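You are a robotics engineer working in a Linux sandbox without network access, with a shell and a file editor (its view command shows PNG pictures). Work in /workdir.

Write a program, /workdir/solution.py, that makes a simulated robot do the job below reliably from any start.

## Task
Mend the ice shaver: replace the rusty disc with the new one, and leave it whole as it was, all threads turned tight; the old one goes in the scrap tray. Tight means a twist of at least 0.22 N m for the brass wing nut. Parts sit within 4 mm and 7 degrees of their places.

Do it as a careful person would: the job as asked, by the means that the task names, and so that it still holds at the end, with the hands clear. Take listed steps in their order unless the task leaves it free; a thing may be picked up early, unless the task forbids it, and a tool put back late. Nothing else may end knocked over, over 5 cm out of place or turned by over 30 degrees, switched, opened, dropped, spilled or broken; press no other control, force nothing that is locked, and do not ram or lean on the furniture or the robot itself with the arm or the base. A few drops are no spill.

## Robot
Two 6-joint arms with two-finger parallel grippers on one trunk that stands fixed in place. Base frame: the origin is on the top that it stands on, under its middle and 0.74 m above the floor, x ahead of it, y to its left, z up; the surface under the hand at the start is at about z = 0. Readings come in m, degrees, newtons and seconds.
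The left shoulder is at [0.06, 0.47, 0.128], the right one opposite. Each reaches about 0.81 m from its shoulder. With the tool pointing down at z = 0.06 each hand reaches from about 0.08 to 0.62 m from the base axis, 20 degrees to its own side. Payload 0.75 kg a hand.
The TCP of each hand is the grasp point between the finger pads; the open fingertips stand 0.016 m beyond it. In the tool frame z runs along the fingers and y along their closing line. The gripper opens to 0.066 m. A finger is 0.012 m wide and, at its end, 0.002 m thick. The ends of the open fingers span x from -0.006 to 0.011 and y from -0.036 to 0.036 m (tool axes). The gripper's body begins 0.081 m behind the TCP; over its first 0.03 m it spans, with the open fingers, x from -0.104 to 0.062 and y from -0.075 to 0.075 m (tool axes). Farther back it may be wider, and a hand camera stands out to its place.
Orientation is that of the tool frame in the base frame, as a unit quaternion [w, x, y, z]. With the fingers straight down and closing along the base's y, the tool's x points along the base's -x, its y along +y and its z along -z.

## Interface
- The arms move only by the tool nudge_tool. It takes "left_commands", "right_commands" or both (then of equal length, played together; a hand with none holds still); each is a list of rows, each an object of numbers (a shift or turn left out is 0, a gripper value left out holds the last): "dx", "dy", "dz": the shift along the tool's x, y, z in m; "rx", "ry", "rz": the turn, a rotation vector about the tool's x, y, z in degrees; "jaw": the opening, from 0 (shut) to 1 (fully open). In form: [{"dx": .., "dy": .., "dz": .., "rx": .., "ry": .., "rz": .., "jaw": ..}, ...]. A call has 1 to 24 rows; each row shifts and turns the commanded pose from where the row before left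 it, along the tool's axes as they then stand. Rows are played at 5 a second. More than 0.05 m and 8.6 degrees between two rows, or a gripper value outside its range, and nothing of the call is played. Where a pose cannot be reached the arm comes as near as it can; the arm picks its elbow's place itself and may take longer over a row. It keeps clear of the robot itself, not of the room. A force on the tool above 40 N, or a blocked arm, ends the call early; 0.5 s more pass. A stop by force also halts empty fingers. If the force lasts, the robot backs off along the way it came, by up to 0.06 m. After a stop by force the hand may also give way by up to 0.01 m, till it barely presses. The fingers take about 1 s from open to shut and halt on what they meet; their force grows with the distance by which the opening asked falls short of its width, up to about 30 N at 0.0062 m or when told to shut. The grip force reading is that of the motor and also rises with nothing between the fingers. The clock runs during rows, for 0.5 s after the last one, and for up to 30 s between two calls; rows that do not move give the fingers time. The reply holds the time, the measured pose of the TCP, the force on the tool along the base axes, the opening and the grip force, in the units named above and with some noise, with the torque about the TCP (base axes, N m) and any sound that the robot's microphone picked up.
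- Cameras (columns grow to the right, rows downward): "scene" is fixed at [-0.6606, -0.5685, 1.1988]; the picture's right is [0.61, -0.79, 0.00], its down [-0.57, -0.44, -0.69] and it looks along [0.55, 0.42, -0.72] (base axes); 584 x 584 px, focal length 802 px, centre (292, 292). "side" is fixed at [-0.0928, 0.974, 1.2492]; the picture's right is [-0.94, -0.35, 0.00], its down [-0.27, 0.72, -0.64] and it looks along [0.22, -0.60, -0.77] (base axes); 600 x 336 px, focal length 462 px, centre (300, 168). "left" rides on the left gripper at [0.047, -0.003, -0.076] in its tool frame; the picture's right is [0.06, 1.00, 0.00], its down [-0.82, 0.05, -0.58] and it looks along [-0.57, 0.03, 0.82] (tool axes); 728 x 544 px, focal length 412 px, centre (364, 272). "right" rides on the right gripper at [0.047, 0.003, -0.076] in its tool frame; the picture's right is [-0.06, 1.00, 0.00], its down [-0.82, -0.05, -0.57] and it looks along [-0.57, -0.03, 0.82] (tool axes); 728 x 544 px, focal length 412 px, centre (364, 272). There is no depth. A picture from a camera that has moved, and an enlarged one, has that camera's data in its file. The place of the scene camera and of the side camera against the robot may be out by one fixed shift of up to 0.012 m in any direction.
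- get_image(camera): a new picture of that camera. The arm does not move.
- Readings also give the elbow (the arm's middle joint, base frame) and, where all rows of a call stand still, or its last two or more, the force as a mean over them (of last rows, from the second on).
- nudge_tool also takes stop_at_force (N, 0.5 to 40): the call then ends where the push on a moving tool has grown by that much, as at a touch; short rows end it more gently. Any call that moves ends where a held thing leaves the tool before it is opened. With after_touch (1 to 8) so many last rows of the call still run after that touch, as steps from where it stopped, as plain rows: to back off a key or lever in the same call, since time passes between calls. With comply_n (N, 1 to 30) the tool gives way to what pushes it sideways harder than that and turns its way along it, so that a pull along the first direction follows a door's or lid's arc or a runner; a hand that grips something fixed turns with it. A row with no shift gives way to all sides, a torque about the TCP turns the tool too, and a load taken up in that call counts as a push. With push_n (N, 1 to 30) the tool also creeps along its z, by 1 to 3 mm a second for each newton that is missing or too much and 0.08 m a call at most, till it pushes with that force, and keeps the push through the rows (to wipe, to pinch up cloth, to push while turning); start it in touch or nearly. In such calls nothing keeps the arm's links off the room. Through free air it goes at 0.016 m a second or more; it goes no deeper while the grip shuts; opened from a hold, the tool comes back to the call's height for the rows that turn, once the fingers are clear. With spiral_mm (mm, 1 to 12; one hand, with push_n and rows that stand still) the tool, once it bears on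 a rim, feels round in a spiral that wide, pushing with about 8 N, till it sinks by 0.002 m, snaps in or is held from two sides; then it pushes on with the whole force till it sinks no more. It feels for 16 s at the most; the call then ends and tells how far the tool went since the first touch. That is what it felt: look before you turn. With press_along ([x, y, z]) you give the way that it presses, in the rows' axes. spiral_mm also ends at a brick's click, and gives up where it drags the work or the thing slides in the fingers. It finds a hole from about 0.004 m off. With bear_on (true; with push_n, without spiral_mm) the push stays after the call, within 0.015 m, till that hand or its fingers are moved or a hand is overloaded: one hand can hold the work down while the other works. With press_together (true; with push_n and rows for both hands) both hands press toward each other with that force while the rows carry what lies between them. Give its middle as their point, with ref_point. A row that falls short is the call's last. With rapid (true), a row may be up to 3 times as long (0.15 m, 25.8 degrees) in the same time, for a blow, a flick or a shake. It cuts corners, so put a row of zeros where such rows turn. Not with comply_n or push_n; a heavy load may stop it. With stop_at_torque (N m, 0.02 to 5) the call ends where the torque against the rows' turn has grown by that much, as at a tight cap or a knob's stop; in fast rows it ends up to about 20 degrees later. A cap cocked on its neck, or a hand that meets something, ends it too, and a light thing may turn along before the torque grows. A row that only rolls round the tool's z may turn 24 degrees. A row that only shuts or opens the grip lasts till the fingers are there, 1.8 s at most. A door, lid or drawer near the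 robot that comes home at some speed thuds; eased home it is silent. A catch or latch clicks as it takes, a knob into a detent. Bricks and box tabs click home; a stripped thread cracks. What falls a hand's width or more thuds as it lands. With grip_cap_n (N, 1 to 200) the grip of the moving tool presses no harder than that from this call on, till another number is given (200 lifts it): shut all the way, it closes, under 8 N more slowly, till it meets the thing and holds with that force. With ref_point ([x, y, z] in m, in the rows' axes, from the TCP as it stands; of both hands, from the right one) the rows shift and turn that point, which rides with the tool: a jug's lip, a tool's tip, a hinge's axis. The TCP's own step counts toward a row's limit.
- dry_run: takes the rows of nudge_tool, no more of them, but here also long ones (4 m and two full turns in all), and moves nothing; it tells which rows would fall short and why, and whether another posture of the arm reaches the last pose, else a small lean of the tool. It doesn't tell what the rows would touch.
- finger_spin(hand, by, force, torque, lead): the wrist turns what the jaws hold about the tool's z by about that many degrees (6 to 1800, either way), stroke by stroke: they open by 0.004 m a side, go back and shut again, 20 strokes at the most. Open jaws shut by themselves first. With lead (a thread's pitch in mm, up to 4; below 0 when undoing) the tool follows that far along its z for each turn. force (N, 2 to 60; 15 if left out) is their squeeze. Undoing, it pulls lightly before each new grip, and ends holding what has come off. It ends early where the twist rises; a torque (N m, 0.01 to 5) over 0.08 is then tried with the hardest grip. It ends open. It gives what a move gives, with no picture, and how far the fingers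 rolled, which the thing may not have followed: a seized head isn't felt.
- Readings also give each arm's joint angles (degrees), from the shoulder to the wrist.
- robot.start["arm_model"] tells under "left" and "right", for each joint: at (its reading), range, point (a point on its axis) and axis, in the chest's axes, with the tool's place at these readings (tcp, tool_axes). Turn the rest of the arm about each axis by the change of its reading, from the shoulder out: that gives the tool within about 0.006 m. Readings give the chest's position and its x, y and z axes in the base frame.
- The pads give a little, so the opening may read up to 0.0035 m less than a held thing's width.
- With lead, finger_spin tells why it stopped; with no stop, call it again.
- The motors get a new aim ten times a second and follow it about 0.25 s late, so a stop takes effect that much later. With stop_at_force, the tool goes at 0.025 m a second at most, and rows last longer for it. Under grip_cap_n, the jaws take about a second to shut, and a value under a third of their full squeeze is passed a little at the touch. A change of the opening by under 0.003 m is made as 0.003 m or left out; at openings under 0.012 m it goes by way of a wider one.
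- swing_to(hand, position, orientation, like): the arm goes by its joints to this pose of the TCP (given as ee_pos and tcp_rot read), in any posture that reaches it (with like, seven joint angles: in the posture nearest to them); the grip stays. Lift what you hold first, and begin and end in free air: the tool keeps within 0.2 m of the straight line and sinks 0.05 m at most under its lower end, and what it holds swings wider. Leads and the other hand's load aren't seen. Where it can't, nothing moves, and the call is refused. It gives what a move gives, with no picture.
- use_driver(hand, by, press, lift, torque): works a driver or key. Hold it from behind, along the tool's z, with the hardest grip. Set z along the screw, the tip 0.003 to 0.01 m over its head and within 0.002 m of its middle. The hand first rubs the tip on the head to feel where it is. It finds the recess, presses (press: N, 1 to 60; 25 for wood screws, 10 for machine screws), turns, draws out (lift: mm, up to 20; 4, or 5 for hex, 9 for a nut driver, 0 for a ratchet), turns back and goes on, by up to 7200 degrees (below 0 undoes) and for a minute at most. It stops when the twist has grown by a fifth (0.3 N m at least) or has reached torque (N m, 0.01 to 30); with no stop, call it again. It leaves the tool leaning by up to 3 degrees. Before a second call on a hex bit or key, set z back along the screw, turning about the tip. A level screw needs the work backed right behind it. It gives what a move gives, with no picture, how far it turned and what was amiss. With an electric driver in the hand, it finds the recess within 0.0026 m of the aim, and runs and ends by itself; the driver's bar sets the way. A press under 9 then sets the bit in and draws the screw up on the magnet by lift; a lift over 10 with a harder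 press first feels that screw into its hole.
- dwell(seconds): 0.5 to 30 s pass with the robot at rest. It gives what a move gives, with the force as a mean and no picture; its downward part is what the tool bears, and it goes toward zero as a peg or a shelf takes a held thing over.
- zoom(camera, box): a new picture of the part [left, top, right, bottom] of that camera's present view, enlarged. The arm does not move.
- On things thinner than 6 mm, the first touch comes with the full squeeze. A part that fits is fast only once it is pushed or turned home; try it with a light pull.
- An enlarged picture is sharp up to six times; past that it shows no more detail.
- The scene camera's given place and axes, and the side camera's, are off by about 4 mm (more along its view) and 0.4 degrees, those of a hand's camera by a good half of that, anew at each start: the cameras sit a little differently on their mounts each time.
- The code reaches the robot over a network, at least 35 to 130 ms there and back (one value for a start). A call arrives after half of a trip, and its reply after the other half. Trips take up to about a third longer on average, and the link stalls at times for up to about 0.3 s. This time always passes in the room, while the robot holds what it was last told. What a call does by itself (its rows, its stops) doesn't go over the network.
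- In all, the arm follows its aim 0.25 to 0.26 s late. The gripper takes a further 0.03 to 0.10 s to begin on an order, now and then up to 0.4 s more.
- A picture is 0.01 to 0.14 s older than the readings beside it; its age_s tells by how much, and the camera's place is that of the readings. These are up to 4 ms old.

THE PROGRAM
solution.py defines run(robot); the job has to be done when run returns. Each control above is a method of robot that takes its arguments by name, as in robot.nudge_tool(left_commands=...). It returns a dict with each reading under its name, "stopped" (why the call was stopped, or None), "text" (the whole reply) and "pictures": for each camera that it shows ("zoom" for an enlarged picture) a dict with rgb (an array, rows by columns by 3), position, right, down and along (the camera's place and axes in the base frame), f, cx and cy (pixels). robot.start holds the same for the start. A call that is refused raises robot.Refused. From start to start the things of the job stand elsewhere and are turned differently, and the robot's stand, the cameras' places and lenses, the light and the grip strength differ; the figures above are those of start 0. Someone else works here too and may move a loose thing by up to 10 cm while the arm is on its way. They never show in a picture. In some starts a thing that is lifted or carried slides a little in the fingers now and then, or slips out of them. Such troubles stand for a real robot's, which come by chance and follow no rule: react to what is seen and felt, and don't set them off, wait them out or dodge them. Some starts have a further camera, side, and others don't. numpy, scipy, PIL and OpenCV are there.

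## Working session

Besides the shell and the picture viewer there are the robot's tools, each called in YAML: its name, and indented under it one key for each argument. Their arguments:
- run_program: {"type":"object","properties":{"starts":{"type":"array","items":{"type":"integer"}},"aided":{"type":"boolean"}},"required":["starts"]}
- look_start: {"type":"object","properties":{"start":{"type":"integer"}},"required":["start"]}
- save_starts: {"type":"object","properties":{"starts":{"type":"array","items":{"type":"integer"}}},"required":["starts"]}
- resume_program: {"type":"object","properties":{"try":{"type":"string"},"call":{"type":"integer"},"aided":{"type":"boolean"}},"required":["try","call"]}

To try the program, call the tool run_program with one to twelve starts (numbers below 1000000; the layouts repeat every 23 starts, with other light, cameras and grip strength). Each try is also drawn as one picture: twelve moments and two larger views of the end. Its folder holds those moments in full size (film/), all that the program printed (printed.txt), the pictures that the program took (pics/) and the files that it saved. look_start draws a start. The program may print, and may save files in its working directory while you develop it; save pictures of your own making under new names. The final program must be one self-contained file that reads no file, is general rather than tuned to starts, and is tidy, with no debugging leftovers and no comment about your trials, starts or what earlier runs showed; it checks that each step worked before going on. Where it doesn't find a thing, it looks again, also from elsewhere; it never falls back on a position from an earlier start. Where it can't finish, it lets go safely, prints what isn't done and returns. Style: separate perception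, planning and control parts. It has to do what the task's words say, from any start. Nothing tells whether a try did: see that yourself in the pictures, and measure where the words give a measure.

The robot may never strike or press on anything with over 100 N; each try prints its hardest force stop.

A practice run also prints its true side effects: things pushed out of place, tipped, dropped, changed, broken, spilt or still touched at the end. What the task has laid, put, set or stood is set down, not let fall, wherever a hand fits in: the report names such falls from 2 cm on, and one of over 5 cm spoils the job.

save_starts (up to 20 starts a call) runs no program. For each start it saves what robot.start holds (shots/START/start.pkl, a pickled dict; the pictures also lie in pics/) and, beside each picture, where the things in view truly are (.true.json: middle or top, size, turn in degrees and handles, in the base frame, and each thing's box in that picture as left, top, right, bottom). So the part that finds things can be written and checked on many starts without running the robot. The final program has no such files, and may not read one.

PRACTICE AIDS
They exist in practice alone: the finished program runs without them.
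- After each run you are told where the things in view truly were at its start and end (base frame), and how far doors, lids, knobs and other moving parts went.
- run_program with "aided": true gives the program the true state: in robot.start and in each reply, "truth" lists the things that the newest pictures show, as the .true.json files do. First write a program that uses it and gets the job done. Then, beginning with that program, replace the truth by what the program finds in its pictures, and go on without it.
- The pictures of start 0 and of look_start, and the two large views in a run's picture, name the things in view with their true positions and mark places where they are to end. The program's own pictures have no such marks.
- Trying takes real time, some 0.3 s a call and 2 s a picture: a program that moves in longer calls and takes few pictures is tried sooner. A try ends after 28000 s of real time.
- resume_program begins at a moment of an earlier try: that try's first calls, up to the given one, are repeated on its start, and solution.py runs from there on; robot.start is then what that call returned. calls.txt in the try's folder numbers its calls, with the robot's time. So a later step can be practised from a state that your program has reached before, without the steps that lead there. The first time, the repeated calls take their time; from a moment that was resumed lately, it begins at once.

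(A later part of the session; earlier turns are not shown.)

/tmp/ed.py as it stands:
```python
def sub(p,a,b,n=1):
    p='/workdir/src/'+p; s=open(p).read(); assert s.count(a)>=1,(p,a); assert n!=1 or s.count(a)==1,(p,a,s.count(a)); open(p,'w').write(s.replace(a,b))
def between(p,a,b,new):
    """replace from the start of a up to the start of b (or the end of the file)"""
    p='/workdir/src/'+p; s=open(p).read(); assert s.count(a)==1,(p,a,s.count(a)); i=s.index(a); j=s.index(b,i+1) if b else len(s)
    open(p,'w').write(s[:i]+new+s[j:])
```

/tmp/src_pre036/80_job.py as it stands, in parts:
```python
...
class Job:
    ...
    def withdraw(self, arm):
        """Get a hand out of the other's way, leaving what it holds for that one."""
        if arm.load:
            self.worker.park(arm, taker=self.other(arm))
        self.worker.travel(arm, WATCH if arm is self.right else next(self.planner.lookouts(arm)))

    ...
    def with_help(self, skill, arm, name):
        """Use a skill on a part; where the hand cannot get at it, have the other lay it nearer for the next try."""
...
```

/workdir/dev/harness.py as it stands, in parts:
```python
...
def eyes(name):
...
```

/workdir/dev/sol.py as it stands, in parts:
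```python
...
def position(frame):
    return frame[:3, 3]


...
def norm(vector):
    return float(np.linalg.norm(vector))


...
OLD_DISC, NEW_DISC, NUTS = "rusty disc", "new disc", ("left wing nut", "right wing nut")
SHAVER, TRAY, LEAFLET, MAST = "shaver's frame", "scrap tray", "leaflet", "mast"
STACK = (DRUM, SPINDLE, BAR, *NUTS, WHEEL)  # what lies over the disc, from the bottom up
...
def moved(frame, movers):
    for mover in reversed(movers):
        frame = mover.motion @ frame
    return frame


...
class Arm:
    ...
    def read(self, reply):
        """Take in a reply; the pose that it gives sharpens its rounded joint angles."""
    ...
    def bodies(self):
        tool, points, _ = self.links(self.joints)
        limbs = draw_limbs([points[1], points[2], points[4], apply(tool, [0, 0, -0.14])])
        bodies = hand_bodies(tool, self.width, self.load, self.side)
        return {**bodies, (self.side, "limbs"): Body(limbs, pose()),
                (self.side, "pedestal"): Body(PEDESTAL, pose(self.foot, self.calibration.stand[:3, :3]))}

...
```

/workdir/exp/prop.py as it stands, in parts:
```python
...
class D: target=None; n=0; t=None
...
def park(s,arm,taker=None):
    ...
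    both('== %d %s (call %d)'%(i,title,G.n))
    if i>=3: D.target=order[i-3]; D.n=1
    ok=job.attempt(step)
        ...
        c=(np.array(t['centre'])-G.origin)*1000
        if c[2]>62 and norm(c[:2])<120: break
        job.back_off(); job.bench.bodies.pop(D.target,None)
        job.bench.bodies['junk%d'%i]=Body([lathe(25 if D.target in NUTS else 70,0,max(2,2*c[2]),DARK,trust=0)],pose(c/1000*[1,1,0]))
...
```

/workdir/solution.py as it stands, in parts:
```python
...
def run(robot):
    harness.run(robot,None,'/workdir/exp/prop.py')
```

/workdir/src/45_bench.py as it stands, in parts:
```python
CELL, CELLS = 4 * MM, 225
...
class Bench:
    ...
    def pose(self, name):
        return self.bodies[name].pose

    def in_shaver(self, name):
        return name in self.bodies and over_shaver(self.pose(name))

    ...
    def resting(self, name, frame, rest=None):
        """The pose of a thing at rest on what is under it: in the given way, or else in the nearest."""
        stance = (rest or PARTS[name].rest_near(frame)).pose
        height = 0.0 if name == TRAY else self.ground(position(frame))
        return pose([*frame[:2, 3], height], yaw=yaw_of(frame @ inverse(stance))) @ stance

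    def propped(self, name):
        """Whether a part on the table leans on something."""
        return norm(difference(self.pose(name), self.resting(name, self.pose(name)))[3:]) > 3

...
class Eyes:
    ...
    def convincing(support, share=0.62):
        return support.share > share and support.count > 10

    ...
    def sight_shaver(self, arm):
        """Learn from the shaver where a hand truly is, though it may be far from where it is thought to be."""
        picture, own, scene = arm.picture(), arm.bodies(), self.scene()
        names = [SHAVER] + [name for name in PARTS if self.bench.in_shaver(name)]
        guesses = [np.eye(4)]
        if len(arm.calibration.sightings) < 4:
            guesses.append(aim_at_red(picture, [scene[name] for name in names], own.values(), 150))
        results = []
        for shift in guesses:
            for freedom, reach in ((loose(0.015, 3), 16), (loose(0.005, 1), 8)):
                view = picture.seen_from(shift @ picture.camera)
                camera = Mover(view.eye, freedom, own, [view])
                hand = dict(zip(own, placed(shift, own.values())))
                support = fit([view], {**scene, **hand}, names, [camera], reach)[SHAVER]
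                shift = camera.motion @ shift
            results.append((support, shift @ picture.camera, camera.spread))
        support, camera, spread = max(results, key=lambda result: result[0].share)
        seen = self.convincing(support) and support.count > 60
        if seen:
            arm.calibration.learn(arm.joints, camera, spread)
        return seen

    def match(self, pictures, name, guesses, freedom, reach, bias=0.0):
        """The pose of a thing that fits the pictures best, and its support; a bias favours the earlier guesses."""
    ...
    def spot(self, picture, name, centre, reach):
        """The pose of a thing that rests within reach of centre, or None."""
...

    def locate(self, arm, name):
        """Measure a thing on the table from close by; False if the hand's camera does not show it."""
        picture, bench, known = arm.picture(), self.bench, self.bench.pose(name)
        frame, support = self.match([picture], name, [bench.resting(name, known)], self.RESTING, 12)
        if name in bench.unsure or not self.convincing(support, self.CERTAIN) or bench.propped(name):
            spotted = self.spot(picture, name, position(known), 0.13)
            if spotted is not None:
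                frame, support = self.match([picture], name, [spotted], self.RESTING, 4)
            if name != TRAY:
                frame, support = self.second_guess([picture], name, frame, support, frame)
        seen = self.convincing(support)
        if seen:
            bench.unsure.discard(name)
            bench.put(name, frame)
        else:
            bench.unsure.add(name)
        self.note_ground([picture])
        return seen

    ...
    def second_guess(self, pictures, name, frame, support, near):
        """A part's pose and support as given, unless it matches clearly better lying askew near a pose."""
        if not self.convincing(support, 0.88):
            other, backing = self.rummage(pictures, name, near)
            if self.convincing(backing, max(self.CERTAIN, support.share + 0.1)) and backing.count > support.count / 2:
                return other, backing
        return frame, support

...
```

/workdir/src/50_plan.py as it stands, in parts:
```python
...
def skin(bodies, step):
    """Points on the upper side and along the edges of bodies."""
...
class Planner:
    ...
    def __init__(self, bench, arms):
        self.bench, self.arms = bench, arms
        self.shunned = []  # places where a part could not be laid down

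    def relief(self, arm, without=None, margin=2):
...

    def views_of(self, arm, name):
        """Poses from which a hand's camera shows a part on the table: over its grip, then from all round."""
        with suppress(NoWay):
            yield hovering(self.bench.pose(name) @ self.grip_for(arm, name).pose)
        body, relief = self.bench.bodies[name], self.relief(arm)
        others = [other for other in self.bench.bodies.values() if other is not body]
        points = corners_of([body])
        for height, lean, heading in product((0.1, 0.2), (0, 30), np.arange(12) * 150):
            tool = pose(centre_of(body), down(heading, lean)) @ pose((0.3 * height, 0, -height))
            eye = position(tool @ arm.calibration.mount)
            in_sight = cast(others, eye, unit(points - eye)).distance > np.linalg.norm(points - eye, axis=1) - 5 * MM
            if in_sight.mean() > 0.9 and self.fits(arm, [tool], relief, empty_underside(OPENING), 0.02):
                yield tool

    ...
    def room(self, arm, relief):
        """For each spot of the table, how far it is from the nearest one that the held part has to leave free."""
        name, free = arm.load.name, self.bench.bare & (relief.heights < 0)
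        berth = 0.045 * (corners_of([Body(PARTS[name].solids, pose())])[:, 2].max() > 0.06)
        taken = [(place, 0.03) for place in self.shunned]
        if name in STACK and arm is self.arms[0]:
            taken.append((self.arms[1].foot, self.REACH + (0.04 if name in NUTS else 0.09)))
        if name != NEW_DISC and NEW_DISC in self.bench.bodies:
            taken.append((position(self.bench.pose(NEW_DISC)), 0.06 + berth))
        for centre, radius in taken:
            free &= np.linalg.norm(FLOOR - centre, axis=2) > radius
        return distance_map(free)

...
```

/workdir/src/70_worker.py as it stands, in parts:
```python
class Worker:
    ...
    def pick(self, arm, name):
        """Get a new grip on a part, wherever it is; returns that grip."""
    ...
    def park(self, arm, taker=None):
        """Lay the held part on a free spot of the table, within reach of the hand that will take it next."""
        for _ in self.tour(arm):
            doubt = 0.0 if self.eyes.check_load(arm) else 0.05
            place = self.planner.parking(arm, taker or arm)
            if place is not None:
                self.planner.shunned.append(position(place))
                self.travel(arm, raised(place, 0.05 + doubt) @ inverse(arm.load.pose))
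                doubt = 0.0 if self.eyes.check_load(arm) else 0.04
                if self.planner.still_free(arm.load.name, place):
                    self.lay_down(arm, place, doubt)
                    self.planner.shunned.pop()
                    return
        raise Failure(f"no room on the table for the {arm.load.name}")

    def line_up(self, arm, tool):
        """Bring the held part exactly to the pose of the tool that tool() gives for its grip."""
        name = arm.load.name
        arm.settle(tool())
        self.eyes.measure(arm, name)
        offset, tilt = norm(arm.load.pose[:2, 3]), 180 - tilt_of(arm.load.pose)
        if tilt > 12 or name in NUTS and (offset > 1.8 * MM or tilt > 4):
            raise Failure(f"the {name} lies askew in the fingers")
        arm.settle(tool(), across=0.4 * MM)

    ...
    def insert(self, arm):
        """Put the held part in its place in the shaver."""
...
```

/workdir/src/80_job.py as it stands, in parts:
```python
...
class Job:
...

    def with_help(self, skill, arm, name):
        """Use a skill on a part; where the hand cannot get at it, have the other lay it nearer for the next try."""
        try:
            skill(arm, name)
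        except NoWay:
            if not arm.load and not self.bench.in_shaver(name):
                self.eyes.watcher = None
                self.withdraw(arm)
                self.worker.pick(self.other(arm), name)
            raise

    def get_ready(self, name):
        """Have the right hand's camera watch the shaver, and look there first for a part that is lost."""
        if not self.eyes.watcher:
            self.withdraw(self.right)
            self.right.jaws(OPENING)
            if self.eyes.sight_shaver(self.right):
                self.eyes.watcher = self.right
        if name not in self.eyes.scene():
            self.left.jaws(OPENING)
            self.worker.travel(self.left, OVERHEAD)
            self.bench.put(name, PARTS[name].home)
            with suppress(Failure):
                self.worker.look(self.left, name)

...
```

run_program:
  starts: [234,235,236,237,238,239]
  aided: true

```text
start 234: the program ran to its end; ended at 3020 s after 1267 calls; force stops 0; side effects: none; picture: runs/038_start234/film.png
truly, at the start (base frame, m): new disc middle [0.244, 0.453, 0.009], turned -126.0 degrees; ice drum middle [0.13, 0.1, 0.112], turned -90.0 degrees; press spindle middle [0.13, 0.1, 0.146], turned -90.0 degrees; cross bar middle [0.13, 0.1, 0.163], turned -90.0 degrees; hand wheel middle [0.13, 0.099, 0.206], turned -90.0 degrees; brass wing nut middle [0.13, 0.178, 0.174], turned -90.0 degrees; brass wing nut middle [0.13, 0.022, 0.173], turned -90.0 degrees; shave tray top [0.21, -0.27, 0.004], turned -90.0 degrees; shaver leaflet middle [0.497, 0.367, 0.133], turned -93.0 degrees; scrap tray middle [0.21, -0.27, 0.011], turned -90.0 degrees
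truly, at the end (base frame, m): new disc middle [0.244, 0.453, 0.009], turned -126.0 degrees; ice drum middle [0.336, 0.35, 0.026], turned 122.0 degrees; press spindle middle [0.179, 0.266, 0.054], turned 90.0 degrees; cross bar middle [0.263, 0.291, 0.013], turned 120.0 degrees; hand wheel middle [0.309, 0.591, 0.021], turned -117.0 degrees; brass wing nut middle [0.301, 0.622, 0.01], turned -124.0 degrees; brass wing nut middle [0.286, 0.576, 0.009], turned -31.0 degrees; rusty disc middle [0.3, 0.123, 0.009], turned 90.0 degrees; shave tray top [0.21, -0.27, 0.004], turned -90.0 degrees; scrap tray middle [0.21, -0.27, 0.011], turned -90.0 degrees; shaver leaflet middle [0.497, 0.367, 0.133], turned -93.0 degrees
106: DROP hand wheel from (167.2 372.4 25.1 y19.1 t0.4) -> [ 174.0  371.0   24.0] tilt 6 yaw 22
106:     dropped
273: DROP right wing nut from (157.0 449.6 44.0 y36.5 t0.5) -> [ 153.0  457.0   13.0] tilt 58 yaw 63
273:     dropped
292:     the right hand cannot get at the right wing nut
315:     the right hand cannot get at the right wing nut
339:     the right hand cannot get at the right wing nut
373:     the right hand cannot get at the right wing nut
397:     the right hand cannot get at the right wing nut
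421:     the right hand cannot get at the right wing nut
450:     the fingers did not close on the right wing nut as they should
479:     the right hand cannot get at the right wing nut
501:     the right hand cannot get at the right wing nut
523:     the right hand cannot get at the right wing nut
523: NOT RECOVERED take off the right wing nut
633: DROP left wing nut from (182.3 500.3 22.9 y-49.3 t0.2) -> [ 182.0  501.0   22.0] tilt 5 yaw -56
633:     dropped
658:     the right hand cannot get at the left wing nut
688:     the right hand cannot get at the left wing nut
713:     the right hand cannot get at the left wing nut
745:     the right hand cannot get at the left wing nut
769:     the right hand cannot get at the left wing nut
794:     the right hand cannot get at the left wing nut
818:     the right hand cannot get at the left wing nut
818: NOT RECOVERED take off the left wing nut
852: DROP cross bar from (175.6 429.4 44.2 y69.9 t0.5) -> [ 187.0  425.0   18.0] tilt 24 yaw 85
852:     dropped
956: DROP press spindle from (121.9 172.8 35.2 y-13.7 t0.2) -> [ 101.0  154.0   61.0] tilt 27 yaw -20
956:     dropped
991:     the press spindle does not stay in its place
1057: DROP ice drum from (119.4 91.9 21.5 y38.7 t0.1) -> [ 124.0   95.0   32.0] tilt 8 yaw 39
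1057:     dropped
1092:     the ice drum does not stay in its place
1120:     the ice drum does not stay in its place
1147:     the ice drum does not stay in its place
1226: DROP rusty disc from (131.4 108.0 21.5 y-4.0 t0.1) -> [ 131.0  107.0   17.0] tilt 9 yaw -4
1226:     dropped
1267: ALL OFF

start 235: the program ran to its end; ended at 1603 s after 877 calls; force stops 0; side effects: none; picture: runs/038_start235/film.png
truly, at the start (base frame, m): new disc middle [0.181, 0.299, 0.009], turned 151.0 degrees; ice drum middle [0.13, 0.1, 0.112], turned -90.0 degrees; press spindle middle [0.13, 0.1, 0.146], turned -90.0 degrees; cross bar middle [0.13, 0.1, 0.163], turned -90.0 degrees; hand wheel middle [0.13, 0.099, 0.206], turned -90.0 degrees; brass wing nut middle [0.13, 0.178, 0.174], turned -90.0 degrees; brass wing nut middle [0.13, 0.022, 0.173], turned -90.0 degrees; shave tray top [0.21, -0.27, 0.004], turned -90.0 degrees; shaver leaflet middle [0.4, 0.528, 0.133], turned -83.0 degrees; scrap tray middle [0.21, -0.27, 0.011], turned -90.0 degrees
truly, at the end (base frame, m): new disc middle [0.179, 0.299, 0.009], turned 151.0 degrees; ice drum middle [0.498, 0.253, 0.026], turned -141.0 degrees; press spindle middle [0.017, 0.242, 0.054], turned -82.0 degrees; cross bar middle [0.413, 0.195, 0.013], turned -90.0 degrees; hand wheel middle [0.309, 0.228, 0.021], turned -115.0 degrees; brass wing nut middle [0.302, 0.254, 0.012], turned -149.0 degrees; brass wing nut middle [0.328, 0.134, 0.012], turned -90.0 degrees; rusty disc middle [0.244, 0.41, 0.009], turned -179.0 degrees; shave tray top [0.21, -0.27, 0.004], turned -90.0 degrees; shaver leaflet middle [0.4, 0.528, 0.133], turned -83.0 degrees; scrap tray middle [0.21, -0.27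, 0.011], turned -90.0 degrees
108: DROP hand wheel from (105.4 196.2 25.7 y-30.7 t0.2) -> [ 112.0  193.0   24.0] tilt 6 yaw -31
108:     dropped
253: DROP right wing nut from (141.0 179.5 18.1 y37.5 t0.2) -> [ 141.0  181.0   12.0] tilt 0 yaw 33
253:     dropped
389: DROP left wing nut from (169.7 154.7 24.8 y-12.3 t0.3) -> [ 171.0  155.0   13.0] tilt 9 yaw -36
389:     dropped
407:     the right hand cannot get at the left wing nut
430:     the right hand cannot get at the left wing nut
452:     the right hand cannot get at the left wing nut
475:     the right hand cannot get at the left wing nut
495:     the left wing nut is not where it was
516:     the right hand cannot get at the left wing nut
530:     the right hand cannot get at the left wing nut
530: NOT RECOVERED take off the left wing nut
560: DROP cross bar from (224.6 76.1 45.5 y55.7 t0.5) -> [ 215.0   74.0   25.0] tilt 9 yaw 49
560:     dropped
666: DROP press spindle from (70.3 137.2 13.1 y-8.4 t0.3) -> [  74.0  134.0   57.0] tilt 5 yaw -8
666:     dropped
738: DROP ice drum from (265.1 89.8 19.1 y-43.1 t0.2) -> [ 265.0   87.0   38.0] tilt 0 yaw -44
738:     dropped
817: DROP rusty disc from (142.7 185.6 33.8 y-5.1 t0.4) -> [ 156.0  190.0   22.0] tilt 16 yaw -6
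817:     dropped
877: ALL OFF

start 236: the program ran to its end; ended at 1996 s after 1000 calls; force stops 0; side effects: none; picture: runs/038_start236/film.png
truly, at the start (base frame, m): new disc middle [0.118, 0.289, 0.009], turned 125.0 degrees; ice drum middle [0.08, 0.1, 0.112], turned -90.0 degrees; press spindle middle [0.08, 0.1, 0.146], turned -90.0 degrees; cross bar middle [0.08, 0.1, 0.163], turned -90.0 degrees; hand wheel middle [0.08, 0.099, 0.206], turned -90.0 degrees; brass wing nut middle [0.08, 0.178, 0.174], turned -90.0 degrees; brass wing nut middle [0.08, 0.022, 0.173], turned -90.0 degrees; shave tray top [0.16, -0.27, 0.004], turned -90.0 degrees; shaver leaflet middle [0.34, 0.341, 0.133], turned -89.0 degrees; scrap tray middle [0.16, -0.27, 0.011], turned -90.0 degrees
truly, at the end (base frame, m): new disc middle [0.118, 0.289, 0.009], turned 125.0 degrees; ice drum middle [0.117, 0.698, 0.026], turned -146.0 degrees; press spindle middle [0.297, 0.625, 0.054], turned 150.0 degrees; cross bar middle [0.201, 0.673, 0.013], turned -90.0 degrees; hand wheel middle [-0.055, 0.247, 0.021], turned 84.0 degrees; brass wing nut middle [-0.024, 0.255, 0.013], turned -122.0 degrees; brass wing nut middle [0.033, 0.266, 0.012], turned -120.0 degrees; rusty disc middle [0.43, 0.638, 0.009], turned 120.0 degrees; shave tray top [0.16, -0.27, 0.004], turned -90.0 degrees; scrap tray middle [0.16, -0.27, 0.011], turned -90.0 degrees; shaver leaflet middle [0.34, 0.341, 0.133], turned -89.0 degrees
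104: DROP hand wheel from (86.0 132.4 14.1 y22.4 t0.2) -> [  91.0  132.0   24.0] tilt 6 yaw 21
104:     dropped
296: DROP right wing nut from (-75.3 173.3 19.2 y-88.0 t0.3) -> [-75.0 174.0  12.0] tilt 0 yaw -89
296:     dropped
437: DROP left wing nut from (-112.5 160.0 25.3 y-50.6 t0.2) -> [-101.0  154.0   13.0] tilt 88 yaw -34
437:     dropped
470:     the right hand cannot get at the left wing nut
494:     the right hand cannot get at the left wing nut
517:     the right hand cannot get at the left wing nut
540:     the right hand cannot get at the left wing nut
564:     the right hand cannot get at the left wing nut
588:     the right hand cannot get at the left wing nut
612:     the right hand cannot get at the left wing nut
612: NOT RECOVERED take off the left wing nut
647: DROP cross bar from (-117.6 72.1 48.1 y6.0 t0.1) -> [-122.0   72.0   24.0] tilt 7 yaw 6
647:     dropped
673:     the cross bar is not where it was
745: DROP press spindle from (77.3 136.6 14.5 y-55.9 t0.1) -> [  80.0  133.0   56.0] tilt 4 yaw -56
745:     dropped
827: DROP ice drum from (64.4 595.6 35.8 y17.1 t0.2) -> [  79.0  592.0   39.0] tilt 16 yaw 16
827:     dropped
907: DROP rusty disc from (184.4 599.3 21.1 y67.1 t0.3) -> [ 185.0  599.0   16.0] tilt 9 yaw 64
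907:     dropped
946:     the rusty disc does not stay in its place
1000: ALL OFF

start 237: the program ran to its end; ended at 1840 s after 980 calls; force stops 0; side effects: none; picture: runs/038_start237/film.png
truly, at the start (base frame, m): new disc middle [0.138, 0.299, 0.009], turned -24.0 degrees; ice drum middle [0.08, 0.1, 0.112], turned -90.0 degrees; press spindle middle [0.08, 0.1, 0.146], turned -90.0 degrees; cross bar middle [0.08, 0.1, 0.163], turned -90.0 degrees; hand wheel middle [0.08, 0.099, 0.206], turned -90.0 degrees; brass wing nut middle [0.08, 0.178, 0.174], turned -90.0 degrees; brass wing nut middle [0.08, 0.022, 0.173], turned -90.0 degrees; shave tray top [0.16, -0.27, 0.004], turned -90.0 degrees; shaver leaflet middle [0.333, 0.432, 0.133], turned -93.0 degrees; scrap tray middle [0.16, -0.27, 0.011], turned -90.0 degrees
truly, at the end (base frame, m): new disc middle [0.138, 0.299, 0.009], turned -24.0 degrees; ice drum middle [0.284, 0.732, 0.026], turned -49.0 degrees; press spindle middle [0.164, 0.671, 0.054], turned -59.0 degrees; cross bar middle [-0.111, 0.287, 0.013], turned -90.0 degrees; hand wheel middle [-0.027, 0.272, 0.021], turned -118.0 degrees; brass wing nut middle [-0.051, 0.258, 0.014], turned -72.0 degrees; brass wing nut middle [0.188, 0.192, 0.012], turned -91.0 degrees; rusty disc middle [-0.064, 0.12, 0.009], turned 150.0 degrees; shave tray top [0.16, -0.27, 0.004], turned -90.0 degrees; scrap tray middle [0.16, -0.27, 0.011], turned -90.0 degrees
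110: DROP hand wheel from (95.3 163.0 25.3 y12.0 t0.2) -> [  98.0  157.0   28.0] tilt 11 yaw 11
110:     dropped
301: DROP right wing nut from (-151.4 196.8 18.8 y19.9 t0.1) -> [-151.0  199.0   13.0] tilt 12 yaw 16
301:     dropped
445: DROP left wing nut from (-136.0 136.5 47.8 y0.0 t0.3) -> [-131.0  140.0   13.0] tilt 14 yaw -12
445:     dropped
458:     the right hand cannot get at the left wing nut
480:     the right hand cannot get at the left wing nut
502:     the right hand cannot get at the left wing nut
523:     the right hand cannot get at the left wing nut
545:     the right hand cannot get at the left wing nut
570:     the right hand cannot get at the left wing nut
570: NOT RECOVERED take off the left wing nut
604: DROP cross bar from (-132.9 80.5 45.7 y-12.9 t0.2) -> [-136.0   75.0   41.0] tilt 18 yaw -15
604:     dropped
708: DROP press spindle from (-103.9 71.5 46.5 y71.1 t0.3) -> [-101.0   73.0   55.0] tilt 2 yaw 73
708:     dropped
786: DROP ice drum from (137.7 608.0 18.6 y50.4 t0.4) -> [ 141.0  610.0   33.0] tilt 9 yaw 51
786:     dropped
853: DROP rusty disc from (-71.4 105.3 46.7 y-82.4 t0.2) -> [-69.0 104.0  19.0] tilt 2 yaw -84
853:     dropped
888:     stopped in row 4 (left hand): the held thing left the tool; the commanded pose is now the measured one
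980: ALL OFF

start 238: the program ran to its end; ended at 2044 s after 1034 calls; force stops 0; side effects: none; picture: runs/038_start238/film.png
truly, at the start (base frame, m): new disc middle [0.29, 0.147, 0.009], turned -37.0 degrees; ice drum middle [0.13, 0.05, 0.112], turned -90.0 degrees; press spindle middle [0.13, 0.05, 0.146], turned -90.0 degrees; cross bar middle [0.13, 0.05, 0.163], turned -90.0 degrees; hand wheel middle [0.13, 0.049, 0.206], turned -90.0 degrees; brass wing nut middle [0.13, 0.128, 0.174], turned -90.0 degrees; brass wing nut middle [0.13, -0.028, 0.173], turned -90.0 degrees; rusty disc middle [0.13, 0.05, 0.091], turned -90.0 degrees; shave tray top [0.21, -0.32, 0.004], turned -90.0 degrees; scrap tray middle [0.21, -0.32, 0.011], turned -90.0 degrees; shaver leaflet middle [0.502, 0.358, 0.133], turned -96.0 degrees
truly, at the end (base frame, m): new disc middle [0.29, 0.147, 0.009], turned -37.0 degrees; ice drum middle [0.34, 0.587, 0.026], turned -117.0 degrees; press spindle middle [0.314, 0.443, 0.054], turned 91.0 degrees; cross bar middle [0.277, 0.348, 0.013], turned -179.0 degrees; hand wheel middle [0.287, 0.209, 0.024], turned -166.0 degrees; brass wing nut middle [0.187, 0.252, 0.012], turned 156.0 degrees; brass wing nut middle [0.186, 0.287, 0.008], turned -75.0 degrees; rusty disc middle [0.062, 0.24, 0.009], turned -149.0 degrees; shave tray top [0.21, -0.32, 0.004], turned -90.0 degrees; scrap tray middle [0.21, -0.32, 0.011], turned -90.0 degrees; shaver leaflet middle [0.502, 0.358, 0.133], turned -96.0 degrees
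116: DROP hand wheel from (160.4 149.0 23.2 y-74.0 t0.2) -> [ 157.0  159.0   24.0] tilt 6 yaw -76
116:     dropped
134:     the hand wheel is not where it was
155:     the hand wheel is not where it was
177:     the hand wheel is not where it was
199:     the hand wheel is not where it was
221:     the hand wheel is not where it was
242:     the hand wheel is not where it was
264:     the hand wheel is not where it was
264: NOT RECOVERED take off the hand wheel
391: no spot
548: DROP left wing nut from (24.1 232.0 28.4 y26.1 t0.5) -> [  24.0  233.0   13.0] tilt 9 yaw 18
548:     dropped
574:     the right hand cannot get at the left wing nut
591:     the right hand cannot get at the left wing nut
616:     the right hand cannot get at the left wing nut
633:     the right hand cannot get at the left wing nut
662:     the left wing nut does not stay in its place
684:     the right hand cannot get at the left wing nut
699:     the right hand cannot get at the left wing nut
699: NOT RECOVERED take off the left wing nut
731: DROP cross bar from (-46.1 215.1 33.7 y81.4 t0.4) -> [-42.0 211.0  13.0] tilt 0 yaw 72
731:     dropped
811: DROP press spindle from (111.2 306.9 33.1 y23.2 t0.5) -> [ 106.0  338.0   63.0] tilt 38 yaw 24
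811:     dropped
845:     the press spindle does not stay in its place
924: DROP ice drum from (188.2 471.0 21.2 y73.8 t0.5) -> [ 190.0  469.0   33.0] tilt 9 yaw 73
924:     dropped
992: DROP rusty disc from (107.4 318.5 36.1 y-47.3 t0.1) -> [ 106.0  327.0   25.0] tilt 16 yaw -47
992:     dropped
1034: ALL OFF

start 239: the program ran to its end; ended at 1734 s after 963 calls; force stops 0; side effects: none; picture: runs/038_start239/film.png
truly, at the start (base frame, m): new disc middle [0.042, 0.28, 0.009], turned -177.0 degrees; ice drum middle [0.13, 0.1, 0.112], turned -90.0 degrees; press spindle middle [0.13, 0.1, 0.146], turned -90.0 degrees; cross bar middle [0.13, 0.1, 0.163], turned -90.0 degrees; hand wheel middle [0.13, 0.099, 0.206], turned -90.0 degrees; brass wing nut middle [0.13, 0.178, 0.174], turned -90.0 degrees; brass wing nut middle [0.13, 0.022, 0.173], turned -90.0 degrees; shave tray top [0.21, -0.27, 0.004], turned -90.0 degrees; shaver leaflet middle [0.368, 0.54, 0.133], turned -84.0 degrees; scrap tray middle [0.21, -0.27, 0.011], turned -90.0 degrees
truly, at the end (base frame, m): new disc middle [0.043, 0.28, 0.009], turned -177.0 degrees; ice drum middle [0.218, 0.392, 0.026], turned -159.0 degrees; press spindle middle [0.435, 0.262, 0.054], turned -30.0 degrees; cross bar middle [0.374, 0.202, 0.013], turned -60.0 degrees; hand wheel middle [0.19, 0.271, 0.021], turned -118.0 degrees; brass wing nut middle [0.316, 0.187, 0.012], turned 85.0 degrees; brass wing nut middle [0.184, 0.297, 0.015], turned -115.0 degrees; rusty disc middle [0.277, 0.106, 0.009], turned -75.0 degrees; shave tray top [0.21, -0.27, 0.004], turned -90.0 degrees; scrap tray middle [0.21, -0.27, 0.011], turned -90.0 degrees; shaver leaflet middle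 [0.368, 0.54, 0.133], turned -84.0 degrees
106: DROP hand wheel from (-130.1 145.0 25.1 y-36.6 t0.5) -> [-141.0  136.0   22.0] tilt 3 yaw -37
106:     dropped
285: DROP right wing nut from (37.4 190.3 25.8 y47.8 t0.2) -> [  36.0  185.0   17.0] tilt 39 yaw 43
285:     dropped
305:     the right hand cannot get at the right wing nut
312:     the right hand cannot get at the right wing nut
317:     the right hand cannot get at the right wing nut
323:     the right hand cannot get at the right wing nut
328:     the right hand cannot get at the right wing nut
333:     the right hand cannot get at the right wing nut
333: NOT RECOVERED take off the right wing nut
439: DROP left wing nut from (129.3 181.4 18.6 y-103.5 t0.2) -> [ 130.0  181.0   12.0] tilt 0 yaw -106
439:     dropped
553: DROP cross bar from (93.4 99.1 46.5 y42.6 t0.2) -> [ 100.0  104.0   24.0] tilt 7 yaw 41
553:     dropped
628: DROP press spindle from (106.8 157.1 43.8 y9.1 t0.5) -> [ 118.0  155.0   61.0] tilt 15 yaw 12
628:     dropped
661:     the press spindle does not stay in its place
691:     the press spindle does not stay in its place
725:     the press spindle does not stay in its place
754:     the press spindle does not stay in its place
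827: DROP ice drum from (121.8 109.2 20.5 y33.8 t0.2) -> [ 122.0  110.0   32.0] tilt 8 yaw 32
827:     dropped
862:     the ice drum does not stay in its place
926: DROP rusty disc from (194.0 85.0 35.2 y50.3 t0.2) -> [ 199.0   49.0   24.0] tilt 18 yaw 65
926:     dropped
963: ALL OFF
```

```bash
cd /workdir && for a in "234 273 296" "234 633 660" "235 389 410" "236 437 472" "237 445 460" "238 548 576" "239 285 306" "238 116 136"; do set -- $a; echo "--- $1"; ./lg 038_start$1 $2 $3 200 | grep -v "travel\|feel_to\|settle\|jaws" | head -7; done
```

```text
--- 234
  [ 280   471] locate l right wing nut True (150.5 448.8 3.4 y-126.5 t58.2) true(153 457 -6 y63 t58) err(0.4 0.9 -3.7 y-9) | 0.31 0.35 0.38 0.34 0.37 RUMMAGE best 0.95/75 11.7s
  [ 284   489] locate l right wing nut True (149.9 447.1 6.2 y-132.2 t67.7) true(153 457 -6 y63 t58) err(0.5 -0.2 -2.6 y-15) | 0.43 0.51 0.51 0.49 0.33 RUMMAGE best 0.96/70 11.6s
  [ 289   509] locate l right wing nut True (150.7 448.2 5.5 y-127.2 t60.2) true(153 457 -6 y63 t58) err(0.4 0.6 -1.9 y-10) | 0.31 0.60 0.55 0.41 0.63 RUMMAGE best 0.97/64 11.9s
    the right hand cannot get at the right wing nut
--- 234
  [ 642  1530] locate l left wing nut True (181.8 500.8 9.5 y122.7 t3.5) true(182 501 9 y-56 t5) err(0.1 0.4 -1.3 y-1) | 0.87 0.89 0.86 0.87 0.60 RUMMAGE best 0.97/65 11.5s
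  [ 647  1552] locate l left wing nut True (181.3 500.9 12.2 y-55.9 t4.2) true(182 501 9 y-56 t5) err(-0.2 0.6 1.4 y0) | 0.81 0.81 0.82 0.81 0.53 RUMMAGE best 0.92/77 12.2s
  [ 651  1570] locate l left wing nut True (186.0 503.9 6.5 y122.9 t18.0) true(182 501 9 y-56 t5) err(1.0 1.2 -4.8 y-1) | 0.56 0.82 0.83 0.64 0.54 RUMMAGE best 0.95/92 11.8s
  [ 655  1586] locate l left wing nut True (185.6 503.8 4.5 y-56.1 t0.1) true(182 501 9 y-56 t5) err(3.6 2.8 -6.3 y-0) | 0.73 0.79 0.83 0.51 0.44 RUMMAGE best 0.84/81 10.6s
    the right hand cannot get at the left wing nut
--- 235
  [ 396   616] locate l left wing nut True (170.6 156.0 4.3 y143.1 t7.8) true(171 155 -2 y-36 t9) err(-1.6 0.1 2.4 y-1) | 0.52 0.73 0.75 0.61 0.55 RUMMAGE best 0.87/81 12.8s
  [ 398   632] locate l left wing nut True (170.8 155.4 -0.3 y-36.8 t0.6) true(171 155 -2 y-36 t9) err(-0.3 0.5 -2.1 y-1) | 0.73 0.74 0.76 0.74 0.44 RUMMAGE best 0.86/64 11.5s
  [ 400   648] locate l left wing nut True (171.3 155.1 -0.1 y-38.8 t0.1) true(171 155 -2 y-36 t9) err(0.2 0.1 -1.9 y-3) | lnut 0.79/64 0.2s
  [ 405   657] locate l left wing nut True (170.8 154.2 -0.6 y-39.7 t0.1) true(171 155 -2 y-36 t9) err(-0.2 -0.8 -2.4 y-4) | lnut 0.85/43 0.2s
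    the right hand cannot get at the left wing nut
--- 236
  [ 444   730] locate l left wing nut True (-91.3 169.4 6.8 y-130.6 t90.0) true(-101 154 3 y-34 t88) err(5.6 4.9 -6.2 y83) | 0.38 0.38 0.28 0.15 0.40 RUMMAGE best 0.73/55 11.4s
  [ 449   753] locate l left wing nut True (-111.2 158.4 8.1 y-33.4 t89.9) true(-101 154 3 y-34 t88) err(-0.9 -1.8 -4.9 y1) | 0.73 0.43 0.31 0.44 0.40 RUMMAGE best 0.93/67 11.3s
  [ 454   776] locate l left wing nut True (-111.3 160.4 11.2 y-13.3 t90.0) true(-101 154 3 y-34 t88) err(-0.8 0.4 -1.8 y21) | 0.63 0.60 0.31 0.59 0.54 RUMMAGE best 0.80/39 10.7s
  [ 460   802] locate l left wing nut True (-109.0 158.1 7.9 y-11.2 t90.0) true(-101 154 3 y-34 t88) err(1.7 -1.5 -5.1 y23) | lnut 0.82/53 0.2s
  [ 467   820] locate l left wing nut True (-110.9 159.3 12.7 y-31.3 t89.9) true(-101 154 3 y-34 t88) err(-0.4 -0.5 -0.2 y3) | 0.78 0.45 0.59 0.30 0.63 RUMMAGE best 0.93/102 4.3s
    the right hand cannot get at the left wing nut
--- 237
  [ 449   769] locate l left wing nut True (-131.2 138.7 1.1 y-6.6 t0.2) true(-131 140 -3 y-12 t14) err(-0.2 -1.3 -0.7 y5) | 0.83 0.83 0.83 0.73 0.59 RUMMAGE best 0.91/68 9.8s
  [ 454   788] locate l left wing nut True (-131.0 136.8 3.2 y-11.5 t14.3) true(-131 140 -3 y-12 t14) err(-0.2 -0.4 1.1 y0) | 0.74 0.74 0.74 0.76 0.53 RUMMAGE best 0.94/62 9.7s
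  [ 456   802] locate l left wing nut True (-131.4 135.5 2.1 y167.9 t18.9) true(-131 140 -3 y-12 t14) err(-0.3 -0.9 -0.3 y-0) | 0.80 0.81 0.80 0.67 0.58 RUMMAGE best 0.97/68 13.8s
    the right hand cannot get at the left wing nut
--- 238
  [ 553  1076] locate l left wing nut True (25.0 232.0 -0.4 y20.8 t0.4) true(24 233 -2 y18 t9) err(0.9 -1.0 -2.2 y3) | 0.81 0.86 0.80 0.73 0.59 RUMMAGE best 0.92/61 11.0s
  [ 555  1091] locate l left wing nut True (25.4 230.3 1.9 y-161.6 t13.8) true(24 233 -2 y18 t9) err(-0.0 -0.5 -0.3 y0) | 0.76 0.77 0.77 0.66 0.60 RUMMAGE best 0.99/62 9.3s
  [ 560  1110] locate l left wing nut True (25.0 232.1 0.3 y34.1 t0.1) true(24 233 -2 y18 t9) err(1.0 -0.9 -1.5 y16) | 0.81 0.85 0.85 0.88 0.73 RUMMAGE best 0.97/53 10.1s
  [ 566  1130] locate l left wing nut True (24.9 231.0 -0.5 y19.3 t0.3) true(24 233 -2 y18 t9) err(0.8 -2.0 -2.3 y1) | 0.78 0.86 0.87 0.73 0.68 RUMMAGE best 0.90/90 5.9s
  [ 571  1142] locate l left wing nut True (24.1 231.4 0.7 y18.3 t0.2) true(24 233 -2 y18 t9) err(0.1 -1.6 -1.1 y0) | lnut 0.80/97 0.2s
    the right hand cannot get at the left wing nut
--- 239
  [ 290   418] locate l right wing nut True (37.6 185.4 13.2 y15.8 t139.2) true(36 185 1 y43 t39) err(6.3 6.1 -12.3 y-27) | 0.77 0.65 0.04 0.56 0.64 RUMMAGE best 0.99/38 7.9s
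  [ 295   435] locate l right wing nut True (24.1 193.4 6.2 y7.8 t70.7) true(36 185 1 y43 t39) err(-5.6 -0.1 -7.1 y-35) | 0.49 0.53 0.29 0.64 0.59 RUMMAGE best 0.88/28 9.5s
  [ 301   459] locate l right wing nut True (35.7 185.8 15.4 y-146.3 t139.9) true(36 185 1 y43 t39) err(4.6 6.1 -10.2 y-9) | 0.48 0.60 0.63 0.62 0.63 RUMMAGE best 0.96/43 7.9s
    the right hand cannot get at the right wing nut
--- 238
  [ 121   219] locate l hand wheel True (157.0 156.1 2.2 y104.0 t6.0) true(157 159 -3 y-76 t6) err(0.1 -0.8 -2.7 y180) | 0.39 0.61 0.25 0.61 0.50 RUMMAGE best 0.79/372 10.8s
  [ 127   246] locate l hand wheel True (156.6 156.4 2.5 y-76.2 t6.4) true(157 159 -3 y-76 t6) err(-0.1 -0.5 -2.3 y-0) | 0.58 0.64 0.64 0.53 0.55 RUMMAGE best 0.86/373 10.0s
  [ 134   274] locate l hand wheel False (156.6 156.4 2.5 y-76.2 t6.4) true(157 159 -3 y-76 t6) err(-0.1 -0.5 -2.3 y-0) | 0.52 0.51 0.53 0.44 0.41 RUMMAGE best 0.64/71 10.9s
    the hand wheel is not where it was
```

```bash
cd /workdir && python3 - <<'E'
import sys; sys.path.insert(0,'/tmp')
from ed import *
between('45_bench.py','''    def locate(self, arm, name):''','''        seen = self.convincing(support)
        if seen:
            bench.unsure''','''    def locate(self, arm, name):
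        """Measure a thing on the table from close by; False if the hand's camera does not show it."""
        picture, bench, known = arm.picture(), self.bench, self.bench.pose(name)
        if bench.propped(name):
            frame, support = self.match([picture], name, [known], 2 * self.HANDLED, 12)
        else:
            frame, support = self.match([picture], name, [bench.resting(name, known)], self.RESTING, 12)
        if name in bench.unsure or not self.convincing(support, self.CERTAIN):
            spotted = self.spot(picture, name, position(known), 0.13)
            if spotted is not None:
                other, backing = self.match([picture], name, [spotted], self.RESTING, 4)
                if backing.share > support.share or not self.convincing(support):
                    frame, support = other, backing
            if name != TRAY:
                frame, support = self.second_guess([picture], name, frame, support, frame)
''')
sub('50_plan.py','''        self.shunned = []  # places where a part could not be laid down
''','''        self.shunned = []  # circles on the table in which no part is to be laid
''')
sub('50_plan.py','''        taken = [(place, 0.03) for place in self.shunned]
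''','''        taken = list(self.shunned)
''')
sub('50_plan.py','''    def views_of(self, arm, name):''','''    def neighbours(self, name):
        """The parts on the table that lie close to the named one, the nearest first."""
        spots = {other: skin([body], 2 * CELL)[:, :2] for other, body in self.bench.bodies.items()
                 if other == name or other in (NEW_DISC, *STACK) and not self.bench.in_shaver(other)}
        own = spots.pop(name)[:, None]
        gaps = {other: np.linalg.norm(points - own, axis=2).min() for other, points in spots.items()}
        return [other for other in sorted(gaps, key=gaps.get) if gaps[other] < 0.035]

    def views_of(self, arm, name):''')
sub('70_worker.py','''                self.planner.shunned.append(position(place))
''','''                self.planner.shunned.append((position(place), 0.03))  # unless it proves a good one
''')
sub('70_worker.py','''    def line_up(self, arm, tool):''','''    def make_room(self, arm, name):
        """Lay a part that hems in the named one farther off; False if there is none to be moved."""
        for other in self.planner.neighbours(name) if name in self.bench.bodies else []:
            with suppress(NoWay):
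                self.pick(arm, other)
                self.planner.shunned.append((position(self.bench.pose(name)) * [1, 1, 0], 0.07))
                self.bench.unsure.add(name)
                self.park(arm)
                return True
        return False

    def line_up(self, arm, tool):''')
between('80_job.py','''    def with_help(self''','''    def get_ready''','''    def with_help(self, skill, arm, name):
        """Use a skill on a part.  If it is out of reach, make room or have the other hand fetch it for the next try."""
        try:
            skill(arm, name)
        except NoWay:
            if not (arm.load or self.bench.in_shaver(name) or self.worker.make_room(arm, name)):
                self.eyes.watcher = None
                self.withdraw(arm)
                self.worker.pick(self.other(arm), name)
            raise

''')
s=open('/workdir/exp/prop.py').read()
s=s.replace("D.target=order[i-3]; D.n=1","D.target=order[i-3]; D.n=1").replace("        if c[2]>62 and norm(c[:2])<120: break\n","        if c[2]>62 and norm(c[:2])<120 or D.target in NUTS: break\n")
open('/workdir/exp/prop.py','w').write(s)
E
python3 build.py dev - /workdir/exp/prop.py && python3 dev/lint.py; python3 dev/replay.py 038_start238 127 134
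```

```text
2465 lines
long lines: []
127:   [ 127     0] locate l hand wheel True (156.7 156.4 2.5 y103.8 t6.3) true(157 159 -3 y-76 t6) err(-0.1 -0.5 -2.3 y180) | wheel 0.81/384 0.3s
134:   [ 134     0] locate l hand wheel True (157.0 155.9 2.7 y-76.1 t6.0) true(157 159 -3 y-76 t6) err(-0.0 -1.1 -2.1 y-0) | 0.71 0.51 0.53 0.44 0.41 RUMMAGE best 0.89/72 11.5s
```

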